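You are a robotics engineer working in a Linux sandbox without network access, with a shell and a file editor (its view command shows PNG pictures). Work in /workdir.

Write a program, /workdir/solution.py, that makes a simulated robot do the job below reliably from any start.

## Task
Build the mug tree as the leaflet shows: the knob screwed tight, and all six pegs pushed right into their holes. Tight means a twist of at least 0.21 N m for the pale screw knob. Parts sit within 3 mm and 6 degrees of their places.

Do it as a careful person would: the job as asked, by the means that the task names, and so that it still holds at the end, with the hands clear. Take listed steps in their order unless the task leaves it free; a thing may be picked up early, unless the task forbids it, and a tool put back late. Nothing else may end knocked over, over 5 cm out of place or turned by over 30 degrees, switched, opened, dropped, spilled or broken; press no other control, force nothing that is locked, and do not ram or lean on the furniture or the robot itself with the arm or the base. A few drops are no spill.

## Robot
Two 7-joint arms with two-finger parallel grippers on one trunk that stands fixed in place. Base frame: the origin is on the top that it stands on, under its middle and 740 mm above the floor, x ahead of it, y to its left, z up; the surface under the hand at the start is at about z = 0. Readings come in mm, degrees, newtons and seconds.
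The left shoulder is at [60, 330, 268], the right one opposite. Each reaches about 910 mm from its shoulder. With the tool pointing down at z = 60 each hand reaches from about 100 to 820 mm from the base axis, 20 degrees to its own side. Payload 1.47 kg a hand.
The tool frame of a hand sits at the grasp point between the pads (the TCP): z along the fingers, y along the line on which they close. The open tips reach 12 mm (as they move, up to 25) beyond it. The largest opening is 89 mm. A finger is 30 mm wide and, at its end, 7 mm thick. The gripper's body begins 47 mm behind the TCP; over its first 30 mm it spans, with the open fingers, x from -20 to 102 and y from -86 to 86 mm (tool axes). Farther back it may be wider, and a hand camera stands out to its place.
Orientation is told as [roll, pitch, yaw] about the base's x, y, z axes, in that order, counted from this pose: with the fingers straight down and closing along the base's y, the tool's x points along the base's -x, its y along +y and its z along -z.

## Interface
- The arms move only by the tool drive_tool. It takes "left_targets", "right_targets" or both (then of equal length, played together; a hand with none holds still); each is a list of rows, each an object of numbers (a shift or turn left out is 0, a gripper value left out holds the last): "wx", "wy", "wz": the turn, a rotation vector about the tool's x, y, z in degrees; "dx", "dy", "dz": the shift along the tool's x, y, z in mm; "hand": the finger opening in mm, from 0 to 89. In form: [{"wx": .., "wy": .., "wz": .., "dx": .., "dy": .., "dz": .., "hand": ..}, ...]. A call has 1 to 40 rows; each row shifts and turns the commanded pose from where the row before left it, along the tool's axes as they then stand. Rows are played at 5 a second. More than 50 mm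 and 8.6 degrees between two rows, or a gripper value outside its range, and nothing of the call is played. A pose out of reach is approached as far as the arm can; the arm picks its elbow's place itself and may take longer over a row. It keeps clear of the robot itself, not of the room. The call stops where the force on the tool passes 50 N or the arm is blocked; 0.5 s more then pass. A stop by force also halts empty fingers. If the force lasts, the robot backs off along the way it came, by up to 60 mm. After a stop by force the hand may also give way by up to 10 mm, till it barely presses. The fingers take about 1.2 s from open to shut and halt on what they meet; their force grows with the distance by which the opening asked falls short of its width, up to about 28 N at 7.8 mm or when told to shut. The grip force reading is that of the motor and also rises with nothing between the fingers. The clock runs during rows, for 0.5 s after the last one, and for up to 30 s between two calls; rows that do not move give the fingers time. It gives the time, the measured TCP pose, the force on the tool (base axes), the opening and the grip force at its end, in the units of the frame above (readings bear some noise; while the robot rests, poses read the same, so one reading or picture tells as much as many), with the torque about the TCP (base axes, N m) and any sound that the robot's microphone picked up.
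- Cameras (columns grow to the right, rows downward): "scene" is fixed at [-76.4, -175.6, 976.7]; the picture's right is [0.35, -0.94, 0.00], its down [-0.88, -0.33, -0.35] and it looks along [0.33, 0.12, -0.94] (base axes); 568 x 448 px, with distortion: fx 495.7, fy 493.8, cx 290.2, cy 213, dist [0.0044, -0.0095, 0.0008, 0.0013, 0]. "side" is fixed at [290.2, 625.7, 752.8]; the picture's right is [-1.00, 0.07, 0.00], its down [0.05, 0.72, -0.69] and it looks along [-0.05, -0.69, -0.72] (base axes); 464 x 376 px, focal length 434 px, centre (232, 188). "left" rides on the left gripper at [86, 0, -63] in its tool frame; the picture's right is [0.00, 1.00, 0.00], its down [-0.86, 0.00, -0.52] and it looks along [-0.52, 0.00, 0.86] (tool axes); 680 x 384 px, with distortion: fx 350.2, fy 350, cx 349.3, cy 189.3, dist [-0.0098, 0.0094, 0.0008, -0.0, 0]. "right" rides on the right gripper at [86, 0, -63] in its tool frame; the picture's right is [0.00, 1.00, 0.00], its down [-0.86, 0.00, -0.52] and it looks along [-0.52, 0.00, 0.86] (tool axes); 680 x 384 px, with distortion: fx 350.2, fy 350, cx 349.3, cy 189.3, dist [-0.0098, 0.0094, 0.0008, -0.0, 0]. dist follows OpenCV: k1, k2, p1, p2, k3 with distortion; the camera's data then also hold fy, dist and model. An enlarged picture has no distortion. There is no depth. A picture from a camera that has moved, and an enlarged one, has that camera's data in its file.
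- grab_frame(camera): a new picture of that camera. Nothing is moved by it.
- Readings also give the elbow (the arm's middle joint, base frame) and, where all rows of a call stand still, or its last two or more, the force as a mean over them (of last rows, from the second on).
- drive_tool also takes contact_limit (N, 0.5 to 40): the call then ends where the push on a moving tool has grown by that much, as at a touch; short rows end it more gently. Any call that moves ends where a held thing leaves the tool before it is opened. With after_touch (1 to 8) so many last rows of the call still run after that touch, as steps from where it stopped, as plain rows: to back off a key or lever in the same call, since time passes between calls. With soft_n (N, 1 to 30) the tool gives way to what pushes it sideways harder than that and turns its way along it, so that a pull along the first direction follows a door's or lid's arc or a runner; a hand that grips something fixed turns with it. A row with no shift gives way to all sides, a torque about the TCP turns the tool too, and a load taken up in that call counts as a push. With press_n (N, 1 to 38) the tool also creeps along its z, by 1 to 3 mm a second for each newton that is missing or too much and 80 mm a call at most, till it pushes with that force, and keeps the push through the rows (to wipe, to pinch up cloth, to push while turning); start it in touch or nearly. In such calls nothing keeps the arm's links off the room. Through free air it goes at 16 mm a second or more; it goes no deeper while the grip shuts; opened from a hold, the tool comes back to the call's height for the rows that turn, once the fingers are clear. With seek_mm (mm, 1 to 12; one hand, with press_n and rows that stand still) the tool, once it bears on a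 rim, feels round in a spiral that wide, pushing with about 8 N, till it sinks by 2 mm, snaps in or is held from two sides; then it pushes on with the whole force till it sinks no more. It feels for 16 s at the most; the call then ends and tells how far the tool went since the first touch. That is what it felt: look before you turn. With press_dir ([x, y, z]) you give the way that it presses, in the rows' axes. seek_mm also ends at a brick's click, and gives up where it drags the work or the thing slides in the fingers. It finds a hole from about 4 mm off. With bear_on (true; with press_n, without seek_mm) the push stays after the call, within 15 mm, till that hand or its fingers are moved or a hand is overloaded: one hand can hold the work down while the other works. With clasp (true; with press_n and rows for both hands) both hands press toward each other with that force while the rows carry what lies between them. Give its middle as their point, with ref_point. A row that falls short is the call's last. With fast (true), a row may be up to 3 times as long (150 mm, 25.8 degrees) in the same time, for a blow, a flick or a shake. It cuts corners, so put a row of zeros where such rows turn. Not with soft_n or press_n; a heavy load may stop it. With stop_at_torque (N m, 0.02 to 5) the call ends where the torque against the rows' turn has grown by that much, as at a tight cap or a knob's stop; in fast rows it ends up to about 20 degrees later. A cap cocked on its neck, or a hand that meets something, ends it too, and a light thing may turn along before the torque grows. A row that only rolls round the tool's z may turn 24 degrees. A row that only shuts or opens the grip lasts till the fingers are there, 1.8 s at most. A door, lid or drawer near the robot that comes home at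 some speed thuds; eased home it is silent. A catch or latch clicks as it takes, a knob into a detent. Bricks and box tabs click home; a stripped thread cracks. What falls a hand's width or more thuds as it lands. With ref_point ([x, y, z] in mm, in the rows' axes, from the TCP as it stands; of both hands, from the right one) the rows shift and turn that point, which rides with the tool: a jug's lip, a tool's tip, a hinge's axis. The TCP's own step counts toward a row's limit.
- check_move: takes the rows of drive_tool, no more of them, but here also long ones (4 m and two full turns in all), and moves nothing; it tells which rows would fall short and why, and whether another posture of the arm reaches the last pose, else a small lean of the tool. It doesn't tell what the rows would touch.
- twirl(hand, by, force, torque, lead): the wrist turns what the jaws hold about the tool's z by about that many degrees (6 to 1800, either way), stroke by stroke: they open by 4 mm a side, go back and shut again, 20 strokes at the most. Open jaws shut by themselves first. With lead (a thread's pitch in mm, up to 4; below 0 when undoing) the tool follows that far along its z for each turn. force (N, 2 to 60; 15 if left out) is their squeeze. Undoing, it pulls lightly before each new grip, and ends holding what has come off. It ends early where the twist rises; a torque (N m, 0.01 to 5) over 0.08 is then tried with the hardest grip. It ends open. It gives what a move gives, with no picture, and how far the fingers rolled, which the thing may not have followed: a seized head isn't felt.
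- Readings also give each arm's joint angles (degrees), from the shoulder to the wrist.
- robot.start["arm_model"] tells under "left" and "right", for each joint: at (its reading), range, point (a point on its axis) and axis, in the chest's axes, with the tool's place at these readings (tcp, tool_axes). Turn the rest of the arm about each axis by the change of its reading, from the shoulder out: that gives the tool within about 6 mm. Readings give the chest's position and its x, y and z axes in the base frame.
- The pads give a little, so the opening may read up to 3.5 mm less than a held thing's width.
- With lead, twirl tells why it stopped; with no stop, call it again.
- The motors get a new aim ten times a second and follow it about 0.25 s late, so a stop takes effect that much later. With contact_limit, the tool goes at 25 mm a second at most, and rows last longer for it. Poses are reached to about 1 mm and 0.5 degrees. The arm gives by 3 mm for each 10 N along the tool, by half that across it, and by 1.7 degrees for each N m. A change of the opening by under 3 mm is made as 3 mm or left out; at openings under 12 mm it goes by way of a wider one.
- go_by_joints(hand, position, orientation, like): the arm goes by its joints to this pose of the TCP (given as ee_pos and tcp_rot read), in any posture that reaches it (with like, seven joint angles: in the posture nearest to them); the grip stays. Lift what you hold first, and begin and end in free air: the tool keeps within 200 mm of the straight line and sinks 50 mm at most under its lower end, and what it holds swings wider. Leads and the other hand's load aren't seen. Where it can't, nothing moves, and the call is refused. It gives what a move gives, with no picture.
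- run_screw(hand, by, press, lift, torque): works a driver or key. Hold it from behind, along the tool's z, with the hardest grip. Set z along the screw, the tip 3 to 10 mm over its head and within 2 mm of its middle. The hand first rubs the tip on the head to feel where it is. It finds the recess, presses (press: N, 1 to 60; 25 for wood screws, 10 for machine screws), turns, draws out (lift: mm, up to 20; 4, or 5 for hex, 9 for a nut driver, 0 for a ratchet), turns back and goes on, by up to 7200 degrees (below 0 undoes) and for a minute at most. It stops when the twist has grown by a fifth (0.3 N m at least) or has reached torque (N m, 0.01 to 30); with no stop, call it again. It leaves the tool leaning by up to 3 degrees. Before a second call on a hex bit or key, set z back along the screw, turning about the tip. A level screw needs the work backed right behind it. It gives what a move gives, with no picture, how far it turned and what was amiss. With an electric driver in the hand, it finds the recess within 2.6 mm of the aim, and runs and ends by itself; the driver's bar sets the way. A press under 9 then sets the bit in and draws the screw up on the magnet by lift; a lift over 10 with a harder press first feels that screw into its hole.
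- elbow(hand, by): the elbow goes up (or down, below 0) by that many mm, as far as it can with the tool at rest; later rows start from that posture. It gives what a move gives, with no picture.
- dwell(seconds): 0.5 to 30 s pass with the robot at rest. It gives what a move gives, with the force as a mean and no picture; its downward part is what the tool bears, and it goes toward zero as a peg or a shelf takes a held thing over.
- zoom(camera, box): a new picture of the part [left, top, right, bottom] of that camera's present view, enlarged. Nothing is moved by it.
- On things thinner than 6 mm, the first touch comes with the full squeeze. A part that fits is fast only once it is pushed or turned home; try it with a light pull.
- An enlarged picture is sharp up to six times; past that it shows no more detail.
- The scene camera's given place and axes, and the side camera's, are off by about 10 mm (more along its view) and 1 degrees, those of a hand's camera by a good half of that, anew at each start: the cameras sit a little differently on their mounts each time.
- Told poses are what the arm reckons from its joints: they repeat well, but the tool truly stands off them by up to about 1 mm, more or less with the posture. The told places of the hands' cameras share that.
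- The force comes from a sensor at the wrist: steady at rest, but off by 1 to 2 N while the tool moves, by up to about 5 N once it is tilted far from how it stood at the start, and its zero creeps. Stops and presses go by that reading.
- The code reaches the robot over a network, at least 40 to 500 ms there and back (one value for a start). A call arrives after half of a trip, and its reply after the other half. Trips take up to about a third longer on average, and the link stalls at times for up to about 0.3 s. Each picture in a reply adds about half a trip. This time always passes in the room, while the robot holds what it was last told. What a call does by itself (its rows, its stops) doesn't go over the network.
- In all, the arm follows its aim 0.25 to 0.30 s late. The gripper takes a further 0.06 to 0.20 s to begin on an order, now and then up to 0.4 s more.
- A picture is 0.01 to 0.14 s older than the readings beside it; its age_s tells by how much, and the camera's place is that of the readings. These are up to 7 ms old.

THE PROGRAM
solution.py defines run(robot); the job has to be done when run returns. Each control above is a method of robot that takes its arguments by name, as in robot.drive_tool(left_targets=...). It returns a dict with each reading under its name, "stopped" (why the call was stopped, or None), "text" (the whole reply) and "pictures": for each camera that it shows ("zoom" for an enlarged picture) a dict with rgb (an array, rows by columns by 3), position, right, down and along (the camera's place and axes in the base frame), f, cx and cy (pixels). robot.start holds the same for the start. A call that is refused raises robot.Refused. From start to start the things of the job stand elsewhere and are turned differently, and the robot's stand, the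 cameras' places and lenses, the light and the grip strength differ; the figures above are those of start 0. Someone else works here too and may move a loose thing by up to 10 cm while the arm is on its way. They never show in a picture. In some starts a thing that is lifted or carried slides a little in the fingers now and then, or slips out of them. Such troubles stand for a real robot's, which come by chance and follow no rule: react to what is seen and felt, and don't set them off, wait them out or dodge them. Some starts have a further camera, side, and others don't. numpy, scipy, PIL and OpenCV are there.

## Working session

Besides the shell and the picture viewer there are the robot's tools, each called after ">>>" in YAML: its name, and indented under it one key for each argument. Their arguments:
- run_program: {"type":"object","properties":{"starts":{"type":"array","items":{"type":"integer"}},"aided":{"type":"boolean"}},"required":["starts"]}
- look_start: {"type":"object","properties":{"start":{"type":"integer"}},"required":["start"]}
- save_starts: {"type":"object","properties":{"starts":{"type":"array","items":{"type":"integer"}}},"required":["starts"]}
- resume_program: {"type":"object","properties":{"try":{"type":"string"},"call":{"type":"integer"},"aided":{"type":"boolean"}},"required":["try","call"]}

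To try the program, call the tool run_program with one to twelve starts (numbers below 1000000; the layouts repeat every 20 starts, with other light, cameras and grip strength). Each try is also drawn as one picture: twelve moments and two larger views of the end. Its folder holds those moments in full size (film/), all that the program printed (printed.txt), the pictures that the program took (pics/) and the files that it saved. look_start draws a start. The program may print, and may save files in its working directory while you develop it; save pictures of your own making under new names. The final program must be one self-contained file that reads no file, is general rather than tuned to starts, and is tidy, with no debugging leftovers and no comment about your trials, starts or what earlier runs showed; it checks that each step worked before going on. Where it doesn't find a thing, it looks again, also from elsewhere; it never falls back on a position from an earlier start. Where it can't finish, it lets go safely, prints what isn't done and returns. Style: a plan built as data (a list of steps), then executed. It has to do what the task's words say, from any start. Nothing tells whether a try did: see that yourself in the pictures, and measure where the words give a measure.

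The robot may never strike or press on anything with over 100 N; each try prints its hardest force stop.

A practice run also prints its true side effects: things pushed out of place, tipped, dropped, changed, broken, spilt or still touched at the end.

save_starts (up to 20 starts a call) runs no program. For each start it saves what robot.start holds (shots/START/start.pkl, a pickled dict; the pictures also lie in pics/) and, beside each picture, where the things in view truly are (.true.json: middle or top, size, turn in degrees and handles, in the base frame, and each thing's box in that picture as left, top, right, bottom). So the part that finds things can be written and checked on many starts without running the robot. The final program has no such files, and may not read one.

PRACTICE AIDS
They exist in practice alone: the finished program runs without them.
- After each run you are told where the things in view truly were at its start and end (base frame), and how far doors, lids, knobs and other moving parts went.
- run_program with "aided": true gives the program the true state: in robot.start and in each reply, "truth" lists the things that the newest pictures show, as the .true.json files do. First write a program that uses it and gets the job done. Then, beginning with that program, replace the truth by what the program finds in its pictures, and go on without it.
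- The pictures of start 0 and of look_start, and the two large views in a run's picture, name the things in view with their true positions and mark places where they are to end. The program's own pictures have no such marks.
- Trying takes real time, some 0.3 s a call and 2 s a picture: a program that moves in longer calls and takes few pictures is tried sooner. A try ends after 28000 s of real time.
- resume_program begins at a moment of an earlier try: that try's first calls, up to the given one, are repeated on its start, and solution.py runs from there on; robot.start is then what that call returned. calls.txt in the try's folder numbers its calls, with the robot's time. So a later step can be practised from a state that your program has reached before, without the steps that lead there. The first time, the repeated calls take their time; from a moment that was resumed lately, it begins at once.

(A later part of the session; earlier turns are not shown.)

```bash
cd /workdir && cat src/50_hands.py
```

```text
# ---------------------------------------------------------------- going, looking, taking

HOVER = 95.0
STATIONS = [(400, 230, 165, 20.0), (310, 130, 90, 55.0), (310, 350, 90, WIDE_OPEN)]  # x, y, yaw, opening; left arm
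STATION_HEIGHT = 410.0


@dataclass
class Grip:
    """How a part is taken: where on its axis, how far the fingertips go past that point, and at what lean."""
    height: float
    depth: float
    width: float
    opening: float
    lean: float

    def at(self, thing, yaw, lean=None):
        """The tool's pose. Close to the table, it grips nearer to the fingers' low corner and less deep."""
        lean = self.lean if lean is None else lean
        point = apply(thing.frame, UP * self.height)
        room = (point[2] if thing.upright else thing.shape.radius) - 2.5
        sin, cos = abs(np.sin(np.radians(lean))), np.cos(np.radians(lean))
        aside = np.clip(15 - (room - 6 * cos) / (sin + 1e-6), 0, 8) if lean else 0.0
        depth = min(self.depth, (room - (15 - aside) * sin) / cos)
        return pose_with([aside * np.sign(lean), 0, fingertip_reach(self.width) - depth], point, attitude(yaw, lean))

    def poses(self, thing, leans):
        yaws = np.arange(0, 360, 15) if thing.upright else bearing(thing.axis) + np.array([0, 180])
        return [self.at(thing, yaw, lean) for lean in leans for yaw in yaws]


GRIPS = {HUB: Grip(28, 11, 57.6, 82, 35), SPACER: Grip(28, 11, 35.5, 60, 35), COLLAR: Grip(10, 7, 35.6, 60, 0),
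         KNOB: Grip(25, 13, 30.8, 55, 0), PEG: Grip(49, 7, 14.0, 30, 0)}


def picking(grasp):
    return [backed(grasp, HOVER), grasp, shifted(grasp, UP * 90)]


def withdrawn(T):
    """Where a hand goes once it has let go: straight up if it points down, else mostly outward."""
    outward = -T[:3, 2] * [1, 1, 0]
    return shifted(T, UP * 90 if norm(outward) < 0.3 else unit(outward) * 105 + UP * 25)


class Hands:
    """What the two arms can do with loose things."""

    def __init__(self, robot):
        self.rig = Rig(robot)
        self.bench = Bench(self.rig)
        self.cameras = {arm: Camera(arm) for arm in self.rig.arms}

    @property
    def free_arms(self):
        return [arm for arm in self.rig.arms if arm.duty in (None, "parked") and not arm.load]

    def carrier(self, shape):
        return next((arm for arm in self.rig.arms if arm.load and arm.load.shape is shape), None)

    def travel(self, arm, choices, opening=None):
        """Takes the arm to the first pose of the best manoeuvre. Returns that one's index, or None if none works."""
        for route in Planner(arm, self.bench, opening, arm.load).routes(choices)[:8]:
            if arm.can_follow(np.concatenate([route.path, route.work])):
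                arm.duty = None
                steps = np.clip(np.minimum(route.gaps, np.roll(route.gaps, -1)), 20, ROW_SHIFT)
                stopped = arm.follow(resample(arm.aim, route.path, steps), opening)
                if stopped:
                    raise Lost(f"the {arm.side} arm was stopped on its way")
                if not arm.is_at(route.path[-1], 8):
                    raise Trouble(f"the {arm.side} arm fell short")
                return route.choice
        return None

    def go(self, arm, choices, opening=None):
        """As travel, but with the other arm out of the way, and by way of its own parking place if need be."""
        self.park(self.rig.other(arm))
        choice = self.travel(arm, choices, opening)
        if choice is None and arm.duty is None:
            self.park(arm)
            choice = self.travel(arm, choices, opening)
        if choice is None:
            raise NoWay(f"the {arm.side} arm finds no way")
        return choice

    def park(self, arm):
        """Takes an arm that has no duty up and out to its own side."""
        if arm.duty is None:
            side = np.sign(arm.linkage.shoulder[1])
            poses = [[pose([x, side * y, STATION_HEIGHT], attitude(side * yaw))] * 2
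                     for x, y in ((320, 430), (300, 360), (220, 520)) for yaw in range(-270, -89, 45)]
            if self.travel(arm, Choices(poses, costs=np.repeat([0, 3, 3], 5))) is not None:
                arm.duty = "parked"
                arm.straighten()

    def views_from_above(self, arm, shift):
        """Views of the arm's half of the table, each at another opening of the fingers."""
        side, views = np.sign(arm.linkage.shoulder[1]), []
        changes = np.array(list(itertools.product((0, -50), (0, 50), (0, -20, 20))))
        for x, y, yaw, opening in STATIONS:
            poses = [[pose([x + dx + shift[0], side * (y + dy + shift[1]), STATION_HEIGHT],
                           attitude(side * (yaw + turn + shift[2]), -15))] * 2 for dx, dy, turn in changes]
            self.park(self.rig.other(arm))
            if self.travel(arm, Choices(poses, costs=np.abs(changes) @ [0.1, 0.1, 0.2]), opening) is not None:
                views.append(self.cameras[arm].look())
        if self.cameras[arm].table is None:
            self.cameras[arm].calibrate(views)
        return views

    def survey(self, may_lie=tuple(KIT)):
        """Looks the table over with each free hand, from further places for as long as a part is missing."""
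        views = []
        for shift in ((0, 0, 0), (70, 60, -40), (-70, -20, 40)):
            for arm in self.free_arms:
                views += self.views_from_above(arm, shift)
            if views:
                self.bench.take_stock(views, may_lie)
            if not self.bench.missing():
                return
            may_lie = tuple(KIT)

    def choose_grasp(self, things, arms, leans, onward):
        """The arm, the thing and the grasp from which one of the choices `onward(arm, load)` is best reached."""
        options = []
        for thing in things:
            grip = GRIPS[thing.shape]
            grasps = grip.poses(thing, leans)
            for arm in arms:
                alone, tried, found = self.rig.other(arm).duty is None, set(), 0
                choices = Choices([picking(grasp) for grasp in grasps], [thing])
                for route in Planner(arm, self.bench, grip.opening).routes(choices, alone):
                    if route.choice not in tried and found < 3:
                        tried.add(route.choice)
                        load = thing.moved(inverse(grasps[route.choice]))
                        planner = Planner(arm, self.bench, grip.width, load, (route.work[-1], route.joints))
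                        for best in planner.routes(onward(arm, load), alone, [thing])[:1]:
                            options.append((route.cost + best.cost, arm, thing, grasps[route.choice]))
                            found += 1
            if options and min(option[0] for option in options) < 20:
                break
        return min(options, key=lambda option: option[0])[1:] if options else None

    def take(self, arm, thing, grasp):
        """Looks at the thing from near, takes it and lifts it."""
        grip, camera = GRIPS[thing.shape], self.cameras[arm]
        self.go(arm, Choices([picking(grasp)], [thing]), grip.opening)
        grasp = self.bench.confirm(camera.look(), thing, 9) @ grasp
        arm.steer(backed(grasp, 62))
        blocked = arm.steer(backed(grasp, 10), contact_limit=5) or arm.steer(grasp, 5, contact_limit=5)
        try:
            if blocked and not arm.is_at(grasp):
                raise Lost(f"something is in the way to the {thing.shape.name}")
            self.bench.confirm(camera.look(), thing, 4)
            if abs(arm.set_fingers(0) - grip.width) > 4:
                raise Lost(f"the fingers did not close on the {thing.shape.name}")
        except Lost:
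            arm.release(grip.opening)
            arm.move(backed(arm.aim, HOVER))
            raise
        load = thing.moved(inverse(arm.pose))
        arm.load = load.moved(pose([0, -load.middle[1], 0]))
        self.bench.loose.remove(thing)
        arm.move(shifted(arm.aim, UP * 30), 10)
        arm.move(shifted(arm.aim, UP * 60))

    def fetch(self, shape, arms, onward):
        """Returns the arm that holds a part of this shape, ready for the choices `onward(arm, load)`."""
        for _ in range(3):
            if self.carrier(shape):
                return self.carrier(shape)
            things = sorted((thing for thing in self.bench.loose if thing.shape is shape),
                            key=lambda thing: norm(thing.place - self.bench.foot.place))
            if not things:
                raise Lost(f"no {shape.name} is to be seen")
            standing_up = [thing for thing in things if thing.upright]
            chosen = self.choose_grasp(standing_up, arms, [GRIPS[shape].lean], onward)
            if shape is PEG:
                chosen = chosen or self.choose_grasp(things, arms, [0, 20, -20], onward)
            if chosen:
                self.take(*chosen)
            else:
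                self.stand_within_reach(things)
        raise Trouble(f"the {shape.name} cannot be taken as it must be")

    def stand_within_reach(self, things):
        """Sets one of these things upright on a free spot in front of the robot."""
        leans = [0, 25, -25] if things[0].upright else [25, 15, -60, -70]
        spots = self.bench.free_spots(things[0].middle)
        chosen = self.choose_grasp(things[:1], self.free_arms, leans, lambda _, load: self.settings(load, spots))
        if not chosen:
            raise Trouble(f"the {things[0].shape.name} is out of reach")
        self.take(*chosen)
        self.set_down(chosen[0], spots)

    @staticmethod
    def settings(load, spots):
        """Ways to stand a load on any of these spots."""
        ends = [upright(spot, yaw) @ inverse(load.frame) for spot in spots for yaw in range(0, 360, 30)]
        return Choices([[shifted(end, UP * 50), end, backed(end, 70)] for end in ends],
                       costs=np.repeat(0.7 * np.arange(len(spots)), 12))

    def set_down(self, arm, spots):
        choices = self.settings(arm.load, spots)
        base = choices.manoeuvres[self.go(arm, choices)][1] @ arm.load.frame
        self.measure_load(arm, [self.cameras[arm].look()])
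        end = base @ inverse(arm.load.frame)
        arm.steer(shifted(end, UP * 15))
        arm.steer(shifted(end, -UP * 4), 4, contact_limit=3)
        thing = Thing(arm.load.shape, upright(arm.carried.place * [1, 1, 0], arm.carried.yaw))
        arm.release(GRIPS[thing.shape].opening)
        arm.move(backed(arm.aim, 70))
        self.bench.loose.append(thing)

    def measure_load(self, arm, views):
        """Sees how the load sits in the fingers, since it may have slid."""
        views = [view.in_tool_frame() for view in views]
        pivot = pose(apply(arm.load.frame, UP * GRIPS[arm.load.shape].height))
        shifted_a_bit = fit(views, [arm.load], (1.5, 0.3, 1.5, 0.2, 0.2, 0.2), pivot, reach=3, holes=False)
        slid = fit(views, [arm.load], (5, 0.3, 5, 0.4, 6, 0.4), pivot, reach=12, holes=False)
        arm.load = arm.load.moved((slid if slid.agreement > shifted_a_bit.agreement + 0.06 else shifted_a_bit).motion)
```

```bash
cd /workdir && cat src/60_tree.py src/70_plan.py
```

```text
# ---------------------------------------------------------------- building

SEATS = {"lower hub": 98.0, "spacer": 148.0, "upper hub": 200.0, "collar": 250.0, "knob": 270.0}
THREAD_START, PITCH = 279.5, 1.25
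TIGHT, AMPLY_TIGHT = 0.235, 0.31  # N m
PEG_DEPTH = 23.3
HOLD_FORCE, FOOT_FORCE, PEG_FORCE = 12.0, 20.0, 26.0
TURN_STROKE = 60.0
NUDGES = 1.5 * np.array([(0, 0), (1, 0), (-1, 0), (0, 1), (0, -1)])


def peg_frame(hub_frame, angle, depth, roll=0.0):
    """A peg whose end is this deep in a hub's hole; with no roll, its x points down and out."""
    mouth, axis = hole(0.0)
    return hub_frame @ upright(0, angle) @ pose(mouth - depth * axis, rotation([0, 90 - HOLE_RISE, 0])) @ upright(0, roll)


def facing_camera(load):
    """The same load in a frame that has its x on the camera's side."""
    return Thing(load.shape, load.frame @ upright(0, bearing(CAMERA_PLACE @ load.frame[:3, :3])))


class Builder(Hands):
    """The steps of the leaflet. Each may be called again after trouble, and then goes on from where things are."""

    def __init__(self, robot):
        super().__init__(robot)
        self.half_in = None
        self.filled = {}
        self.swapped = False

    def hand_for(self, place):
        """The arm nearer to a place, or the other one if the two have had to change roles."""
        return sorted(self.rig.arms, key=lambda arm: norm(arm.linkage.shoulder - place))[self.swapped]

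    def bearing_to(self, arm):
        return bearing(arm.linkage.shoulder - self.bench.foot.place)

    # ---- parts on the rod

    def threadings(self, load, seat, yaws, costs=None):
        """Ways to look at the rod from two sides, to slide a load down it and to withdraw."""
        manoeuvres = []
        for yaw in yaws:
            above, seated = (upright(self.bench.foot.place + UP * z, yaw) @ inverse(load.frame)
                             for z in (ROD.height + 25, seat))
            manoeuvres.append([above @ pose([0, 40, 0]), above @ pose([0, -40, 0]), above, seated, withdrawn(seated)])
        return Choices(manoeuvres, self.bench.tree, costs)

    def thread(self, arm, seat, choices):
        """Brings the arm's load over the rod and lowers it to its seat. Returns the part as it should then sit."""
        bench, camera = self.bench, self.cameras[arm]
        _, aside, above, *_ = choices.manoeuvres[self.go(arm, choices)]
        yaw = arm.load.moved(above).yaw
        views = [camera.look()]
        arm.move(aside)
        views.append(camera.look())
        self.measure_load(arm, views)
        if arm.load.shape is HUB:
            arm.load = measure_holes(views[1].in_tool_frame(), arm.load, 24)
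        bench.measure_tree(views, [bench.rod, *bench.stack[-1:]], 9)
        tip, sideways = bench.foot.place + UP * ROD.height, arm.aim[:3, 1]
        for height in (22, 11):
            arm.steer(upright(tip + UP * height, yaw) @ inverse(arm.load.frame))
        for nudge in NUDGES @ [np.cross(sideways, UP), sideways]:
            arm.steer(upright(tip + UP * 4 + nudge, yaw) @ inverse(arm.load.frame))
            if self.sink(arm, max(seat, ROD.height - 6), 3) < 3:
                break
            arm.move(shifted(arm.aim, UP * 8))
        else:
            arm.move(shifted(arm.aim, UP * 20))
            raise Trouble(f"the {arm.load.shape.name} misses the rod")
        part = Thing(arm.load.shape, upright(bench.foot.place + UP * seat, arm.carried.yaw))
        for tilt in (0, 0, 2, -4, 6, -8):
            if arm.load is None or arm.carried.place[2] < seat + 6:
                return part
            if tilt:
                arm.move(turned(rotation(sideways * tilt), arm.carried.place + UP * 8) @ arm.aim)
            with contextlib.suppress(Lost):  # what slips out now lands on its seat
                self.sink(arm, seat, 10)
        arm.move(shifted(arm.aim, UP * (ROD.height + 25 - arm.carried.place[2])), 10)
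        raise Trouble(f"the {part.shape.name} binds on the rod")

    @staticmethod
    def sink(arm, height, step):
        """Lowers the load a little past this height, or till it meets something. Returns how far short it is."""
        arm.move(shifted(arm.aim, UP * (height - 4 - arm.carried.place[2])), step, contact_limit=8)
        return arm.carried.place[2] - height

    def stack(self, shape, seat):
        """Slides a part down the rod; a second hub with its holes between those of the first."""
        bench = self.bench
        second_hub = shape is HUB and bench.hubs
        yaws = bench.hubs[0].yaw + np.array([60, 180, 300]) if second_hub else np.arange(0, 360, 20)
        arm = self.fetch(shape, self.free_arms, lambda _, load: self.threadings(load, seat, yaws))
        part = self.thread(arm, seat, self.threadings(arm.load, seat, yaws))
        doubt = 20 if arm.load else 60
        arm.release(GRIPS[shape].opening)
        arm.move(withdrawn(arm.aim), 25)
        view = self.cameras[arm].look(part.middle, 130)
        found = fit([view], [part], (2, 2, 2, 0, 0, 0), None, bench.tree, 3, holes=False)
        if found.agreement < 0.4 or presence(view, part) < 0.25:
            raise Lost(f"the {shape.name} is not on its seat")
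        bench.stack.append(part)
        if shape is HUB:
            part.frame = upright(part.place, bench.measure_hub(view, part, 2, doubt).yaw)
        if second_hub:
            self.stagger_hubs(arm)

    def stagger_hubs(self, arm):
        """Turns the upper hub till its holes lie midway between those of the lower one."""
        bench, grip = self.bench, GRIPS[HUB]
        for _ in range(3):
            for hub in bench.hubs:
                seen = bench.measure_hub(self.cameras[arm].look(hub.middle, 85), hub, 3, 12)
                hub.frame = upright(hub.place, seen.yaw)
            lower, upper = bench.hubs
            error = wrap(upper.yaw - lower.yaw - 60, 120)
            if abs(error) < 1.2:
                return
            grasp = grip.at(upper, bearing(arm.aim[:3, 2]))
            arm.steer(backed(grasp, 15))
            arm.steer(grasp, contact_limit=5)
            arm.set_fingers(0)
            turn = turned(rotation(-UP * error), upper.place)
            lifted = shifted(arm.aim, UP * 2.5)
            swing_round = [turned(rotation(-UP * part), upper.place) @ lifted for part in np.linspace(0, error, 9)]
            arm.follow(np.array([lifted, *swing_round, turn @ lifted, turn @ shifted(arm.aim, UP * 0.5)]))
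            upper.frame = turn @ upper.frame
            arm.release(grip.opening)
            arm.move(withdrawn(arm.aim), 25)

    # ---- the knob

    def start_knob(self):
        """Sets the knob on the rod's end and gives it the first turn."""
        def choices(arm, load):
            yaws = np.arange(0, 360, 20)
            cameras = yaws + bearing(CAMERA_PLACE @ load.frame[:3, :3])
            return self.threadings(load, THREAD_START, yaws, 0.08 * ((self.bearing_to(arm) - cameras) % 360))

        arm = self.fetch(KNOB, self.free_arms, choices)
        self.thread(arm, THREAD_START, choices(arm, arm.load))
        place, start = arm.carried.place, arm.aim
        angles = np.arange(0, arm.roll_room(1), ROW_TURN)
        arm.follow(np.array([shifted(turned(rotation(-UP * a), place) @ start, -UP * (2 + PITCH * a / 360))
                             for a in angles]), pushing=True)
        arm.move(shifted(arm.aim, UP * 5), 2, pushing=True)
        pull = -arm.rest()[2]
        arm.move(shifted(arm.aim, -UP * 3), 2, pushing=True)
        pull += arm.rest()[2]
        if pull < 2:
            arm.move(shifted(arm.aim, UP * 25), 10)
            raise Trouble("the knob has not caught its thread")
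        height = THREAD_START - PITCH * angles[-1] / 360
        self.bench.stack.append(Thing(KNOB, upright(self.bench.foot.place + UP * height)))
        arm.release(GRIPS[KNOB].opening)
        arm.duty = "screwing"

    def arm_on(self, duty):
        return next((arm for arm in self.rig.arms if arm.duty == duty), None)

    def over_knob(self, arm):
        """Sees where the knob is, and returns the grasp of it that keeps the hand's turn."""
        knob = self.bench.stack[-1]
        self.bench.measure_tree([self.cameras[arm].look(knob.middle, 120)], self.bench.stack[-3:], 8)
        return GRIPS[KNOB].at(knob, bearing(-arm.aim[:3, 0]))

    def reach_for_knob(self, arm, duty):
        """Brings the open fingers round the knob, with the camera on the side away from the other arm."""
        knob, yaws = self.bench.stack[-1], np.arange(0, 360, 15)
        grasps = [GRIPS[KNOB].at(knob, yaw) for yaw in yaws]
        manoeuvres = [[backed(grasp, 65), grasp, grasp @ upright(0, -TURN_STROKE), grasp] for grasp in grasps]
        costs = 0.25 * np.maximum(np.abs(wrap(yaws - self.bearing_to(self.rig.other(arm)))) - 50, 0)
        self.go(arm, Choices(manoeuvres, [self.bench.rod, *self.bench.stack[-2:]], costs), GRIPS[KNOB].opening)
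        grasp = self.over_knob(arm)
        arm.steer(backed(grasp, 42))
        if arm.steer(grasp, contact_limit=5) and not arm.is_at(grasp):
            arm.move(backed(arm.aim, 65))
            raise Lost("something is in the way to the knob")
        arm.duty = duty

    def press_foot(self, arm):
        """Holds the foot down with both fingertips on its disc."""
        foot = self.bench.foot
        presses = [pose_with([15 * np.sign(lean), 0, fingertip_reach(60)],
                             foot.place + heading(side) * 58 + UP * 19, attitude(side + 180 * (lean > 0), lean))
                   for lean in (35, 43, -56, -68) for side in range(0, 360, 15)]
        manoeuvres = [[backed(shifted(press, UP * 12), 70), shifted(press, UP * 12), press] for press in presses]
        _, above, press = manoeuvres[self.go(arm, Choices(manoeuvres, [foot]), 60)]
        arm.steer(above, contact_limit=5)
        touched = arm.steer(shifted(press, -UP * 6), 4, contact_limit=4)
        arm.duty = "pressing"
        if not touched or not arm.is_at(press, 7):
            self.stand_off(arm)
            raise Lost("the foot is not under the fingers")
        arm.bear_down(FOOT_FORCE)

    def stand_off(self, arm):
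        """Ends the arm's duty at the tree and takes it off."""
        if arm.duty == "pressing":
            arm.move(shifted(arm.aim, UP * 18), 10)
        elif arm.duty in ("screwing", "holding"):
            arm.set_fingers(GRIPS[KNOB].opening)
        else:
            return
        arm.duty = None
        arm.move(backed(arm.aim, 70))

    def tighten_knob(self):
        """Runs the knob down stroke by stroke while the other hand holds the foot, and twists it tight."""
        knob, arm = self.bench.stack[-1], self.arm_on("screwing")
        if arm is None:
            arm = self.hand_for(knob.place)
            self.reach_for_knob(arm, "screwing")
        arm.steer(self.over_knob(arm))
        self.press_foot(self.rig.other(arm))
        for _ in range(16):
            arm.roll(-arm.roll_room(-1), 44)
            room = arm.roll_room(1)
            met_seat = arm.roll(room, 0, lead=PITCH, stop_at_torque=0.12)
            knob.frame = shifted(knob.frame, -UP * PITCH * (room - arm.roll_room(1)) / 360)
            if met_seat and knob.place[2] < SEATS["knob"] + 2 and self.twist(arm) >= TIGHT:
                knob.frame = upright(self.bench.foot.place + UP * SEATS["knob"])
                self.stand_off(arm)
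                self.stand_off(self.rig.other(arm))
                self.swapped = False
                return
        raise Trouble("the knob does not get tight")

    @staticmethod
    def twist(arm):
        """Takes a new grip and turns by little steps till the twist is ample or the pads slip. Returns the twist."""
        arm.roll(-min(90, arm.roll_room(-1)), 44)
        arm.rest()
        zero, most = arm.twist, 0.0
        for _ in range(9):
            arm.roll(5, 0, 2.5)
            arm.rest()
            most = max(most, arm.twist - zero)
            if most > AMPLY_TIGHT:
                break
        return most

    # ---- pegs

    def insertions(self, load, hub_frames, angles, costs):
        """Ways to bring a peg into any of these holes."""
        load = facing_camera(load)
        rolls = np.array([0, -20, 20, -45, 45, -90, 90] if load.axis[2] < -0.8 else np.arange(-180, 180, 20))
        manoeuvres = [[peg_frame(frame, angle, depth, roll) @ inverse(load.frame) for depth in (-42, 12, -70)]
                      for frame, angle in zip(hub_frames, angles) for roll in rolls]
        return Choices(manoeuvres, self.bench.stack[:-1], np.add.outer(costs, np.abs(rolls) / 8).ravel())

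    def present_hole(self, arm, hub, load):
        """Has the other hand turn the tree till a free hole of this hub is in the arm's reach, and hold it."""
        bench, holder = self.bench, self.rig.other(arm)
        fresh = holder.duty != "holding"
        if fresh:
            self.reach_for_knob(holder, "holding")
        options = [(angle, turn) for angle in HOLE_BEARINGS if angle not in self.filled.get(hub, ())
                   for turn in (0, *range(20, 300, 20)) if abs(wrap(hub.yaw + angle - turn - self.bearing_to(arm))) < 80]
        angles, turns = np.array(options).T
        choices = self.insertions(load, [hub.frame @ upright(0, -turn) for turn in turns], angles, 2 * (turns > 0) + turns / 30)
        routes = Planner(arm, bench, GRIPS[PEG].width, load).routes(choices, away=bench.pegs)
        if not routes:
            raise NoWay("no hole can be reached")
        angle, turn = options[routes[0].choice * len(options) // len(choices.manoeuvres)]
        if turn or fresh:
            self.turn_tree(holder, turn)
        return angle

    def turn_tree(self, arm, angle):
        """Turns the tree on the table by its knob, the way that tightens it, and then holds it down."""
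        bench, other = self.bench, self.rig.other(arm)
        if Obstacles([(*bench.foot.place[:2], 112, 110, 450)]).gap(other.balls()).min() < 5:
            self.park(other)
        arm.set_fingers(GRIPS[KNOB].opening)
        arm.steer(self.over_knob(arm))
        strokes = int(np.ceil(angle / TURN_STROKE))
        for _ in range(strokes):
            arm.roll(-angle / strokes, 46)
            arm.roll(angle / strokes, 0, 8)
        bench.move_tree(turned(rotation(-UP * angle), bench.foot.place))
        if abs(arm.set_fingers(0) - GRIPS[KNOB].width) > 4:
            raise Lost("the knob is not in the fingers")
        arm.bear_down(HOLD_FORCE)

    def sight_hole(self, arm, hub, angle, shift, turn, hiding=()):
        """The hub's frame as this hand's camera sees it. The tree is taken to have moved with it."""
        view = self.cameras[arm].look(apply(hub.frame, heading(angle) * 15 + UP * 25), 80)
        seen = self.bench.measure_hub(view, hub, shift, turn, hiding)
        self.bench.move_tree(upright(seen.place * [1, 1, 0], seen.yaw) @ inverse(upright(hub.place * [1, 1, 0], hub.yaw)))
        return seen.frame

    def set_peg(self, hub):
        """Takes a peg and pushes it as far into a hole as the fingers' grip allows."""
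        bench, arm = self.bench, self.carrier(PEG)
        if arm is None:
            pegs = [thing for thing in bench.loose if thing.shape is PEG]
            if not pegs:
                raise Lost("no peg is to be seen")
            arm = self.hand_for(np.mean([peg.place for peg in pegs], 0))
            self.stand_off(arm)
            if arm.crooked:
                self.park(arm)
            model = Thing(PEG, np.eye(4))
            angle = self.present_hole(arm, hub, model.moved(inverse(GRIPS[PEG].at(model, 0))))
            self.fetch(PEG, [arm], lambda _, load: self.insertions(load, [hub.frame], [angle], [0]))
        else:
            angle = self.present_hole(arm, hub, arm.load)
        arm.load = facing_camera(arm.load)
        choices = self.insertions(arm.load, [hub.frame], [angle], [0])
        start = choices.manoeuvres[self.go(arm, choices)][0] @ arm.load.frame
        roll = bearing((inverse(peg_frame(hub.frame, angle, 0)) @ start)[:3, 0])
        for depth, shift, turn in ((-20, 8, 20), (-12, 2, 3)):
            self.measure_load(arm, [self.cameras[arm].look(apply(arm.carried.frame, UP * 22), 50)])
            seen = self.sight_hole(arm, hub, angle, shift, turn, [arm.carried])
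            aimed = shifted(seen, UP * 0.8)
            arm.steer(peg_frame(aimed, angle, depth, roll) @ inverse(arm.load.frame), 10)
        arm.steer(peg_frame(aimed, angle, -7, roll) @ inverse(arm.load.frame))
        depth = self.push_in(arm, peg_frame(seen, angle, 0))
        self.half_in = Thing(PEG, peg_frame(hub.frame, angle, depth)), angle
        bench.pegs.append(self.half_in[0])
        arm.release(GRIPS[PEG].opening)
        arm.move(backed(arm.aim, 75), 20)

    def push_in(self, arm, mouth):
        """Pushes the peg in the fingers into the hole that has this frame. Returns how deep it went."""
        axis = mouth[:3, 2]
        for _ in range(2):
            depth = (mouth[:3, 3] - arm.carried.place) @ axis
            arm.move(shifted(arm.aim, -axis * (PEG_DEPTH - depth)), 3, contact_limit=14)
            depth = (mouth[:3, 3] - arm.carried.place) @ axis
            if depth > 12:
                return depth
        arm.move(shifted(arm.aim, axis * (42 + depth)), 10)
        raise Trouble("the peg does not go into its hole")

    def push_home(self, hub):
        """Presses on the head of the peg that is half in with the shut fingertips."""
        (peg, angle), bench = self.half_in, self.bench
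        arm = self.free_arms[0]
        tips = pose([0, 0, PEG.height + fingertip_reach(0)], np.diag([1.0, -1.0, -1.0]))
        rolls = np.array([0, -20, 20, -45, 45, -90, 90])
        manoeuvres = [[peg_frame(hub.frame, angle, depth, roll) @ tips for depth in (-8, PEG_DEPTH, -55)] for roll in rolls]
        start = manoeuvres[self.go(arm, Choices(manoeuvres, [peg], np.abs(rolls) / 8), 0)][0]
        axis = -start[:3, 2]
        arm.steer(shifted(start, -axis * (8 + PEG_DEPTH + 3)), 3, contact_limit=4)
        touch = arm.aim
        arm.move(arm.strained(touch, -axis * PEG_FORCE), 1.5, pushing=True)
        arm.rest()
        arm.move(touch, 3, pushing=True)
        arm.move(shifted(arm.aim, axis * 78), 25)
        peg.frame = peg_frame(hub.frame, angle, PEG_DEPTH)

    def fit_peg(self, level):
        hub = self.bench.hubs[level]
        if self.half_in is None:
            self.set_peg(hub)
        self.push_home(hub)
        self.filled.setdefault(hub, []).append(self.half_in[1])
        self.half_in = None

    # ---- trouble and the end

    def recover(self, trouble):
        """Gets ready to try a step again."""
        for arm in self.rig.arms:
            self.stand_off(arm)
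        self.swapped ^= isinstance(trouble, NoWay) and len(self.bench.stack) == 5
        if isinstance(trouble, Lost):
            self.survey()

    def withdraw(self):
        """Lets go of the tree, sets down what is still held, and takes both hands away."""
        for arm in self.rig.arms:
            self.stand_off(arm)
        for arm in self.rig.arms:
            if arm.load:
                self.set_down(arm, self.bench.free_spots(arm.carried.middle))
            self.park(arm)


# ---------------------------------------------------------------- the plan

TRIES = 6
PLAN = [
    ("find the parts", Builder.survey, [(KNOB,)]),
    ("lower hub onto the rod", Builder.stack, [HUB, SEATS["lower hub"]]),
    ("long spacer onto the rod", Builder.stack, [SPACER, SEATS["spacer"]]),
    ("upper hub onto the rod, its holes between the lower ones", Builder.stack, [HUB, SEATS["upper hub"]]),
    ("short collar onto the rod", Builder.stack, [COLLAR, SEATS["collar"]]),
    ("knob onto its thread", Builder.start_knob, []),
    ("knob tight", Builder.tighten_knob, []),
    *[(f"lower peg {number}", Builder.fit_peg, [0]) for number in (1, 2, 3)],
    *[(f"upper peg {number}", Builder.fit_peg, [1]) for number in (1, 2, 3)],
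    ("hands clear", Builder.withdraw, []),
]


def carry_out(builder, name, action, arguments):
    """Does one step, trying again after trouble. Returns whether it is done."""
    trouble = None
    for _ in range(TRIES):
        try:
            if trouble:
                builder.recover(trouble)
            action(builder, *arguments)
            return True
        except Trouble as new_trouble:
            trouble = new_trouble
            print(f"{name}: {trouble}")
    return False


def run(robot):
    builder = Builder(robot)
    for number, step in enumerate(PLAN):
        if not carry_out(builder, *step):
            carry_out(builder, *PLAN[-1])
            print("Not done:", "; ".join(name for name, _, _ in PLAN[number:-1]) or step[0])
            return
    print("The mug tree is built.")
```

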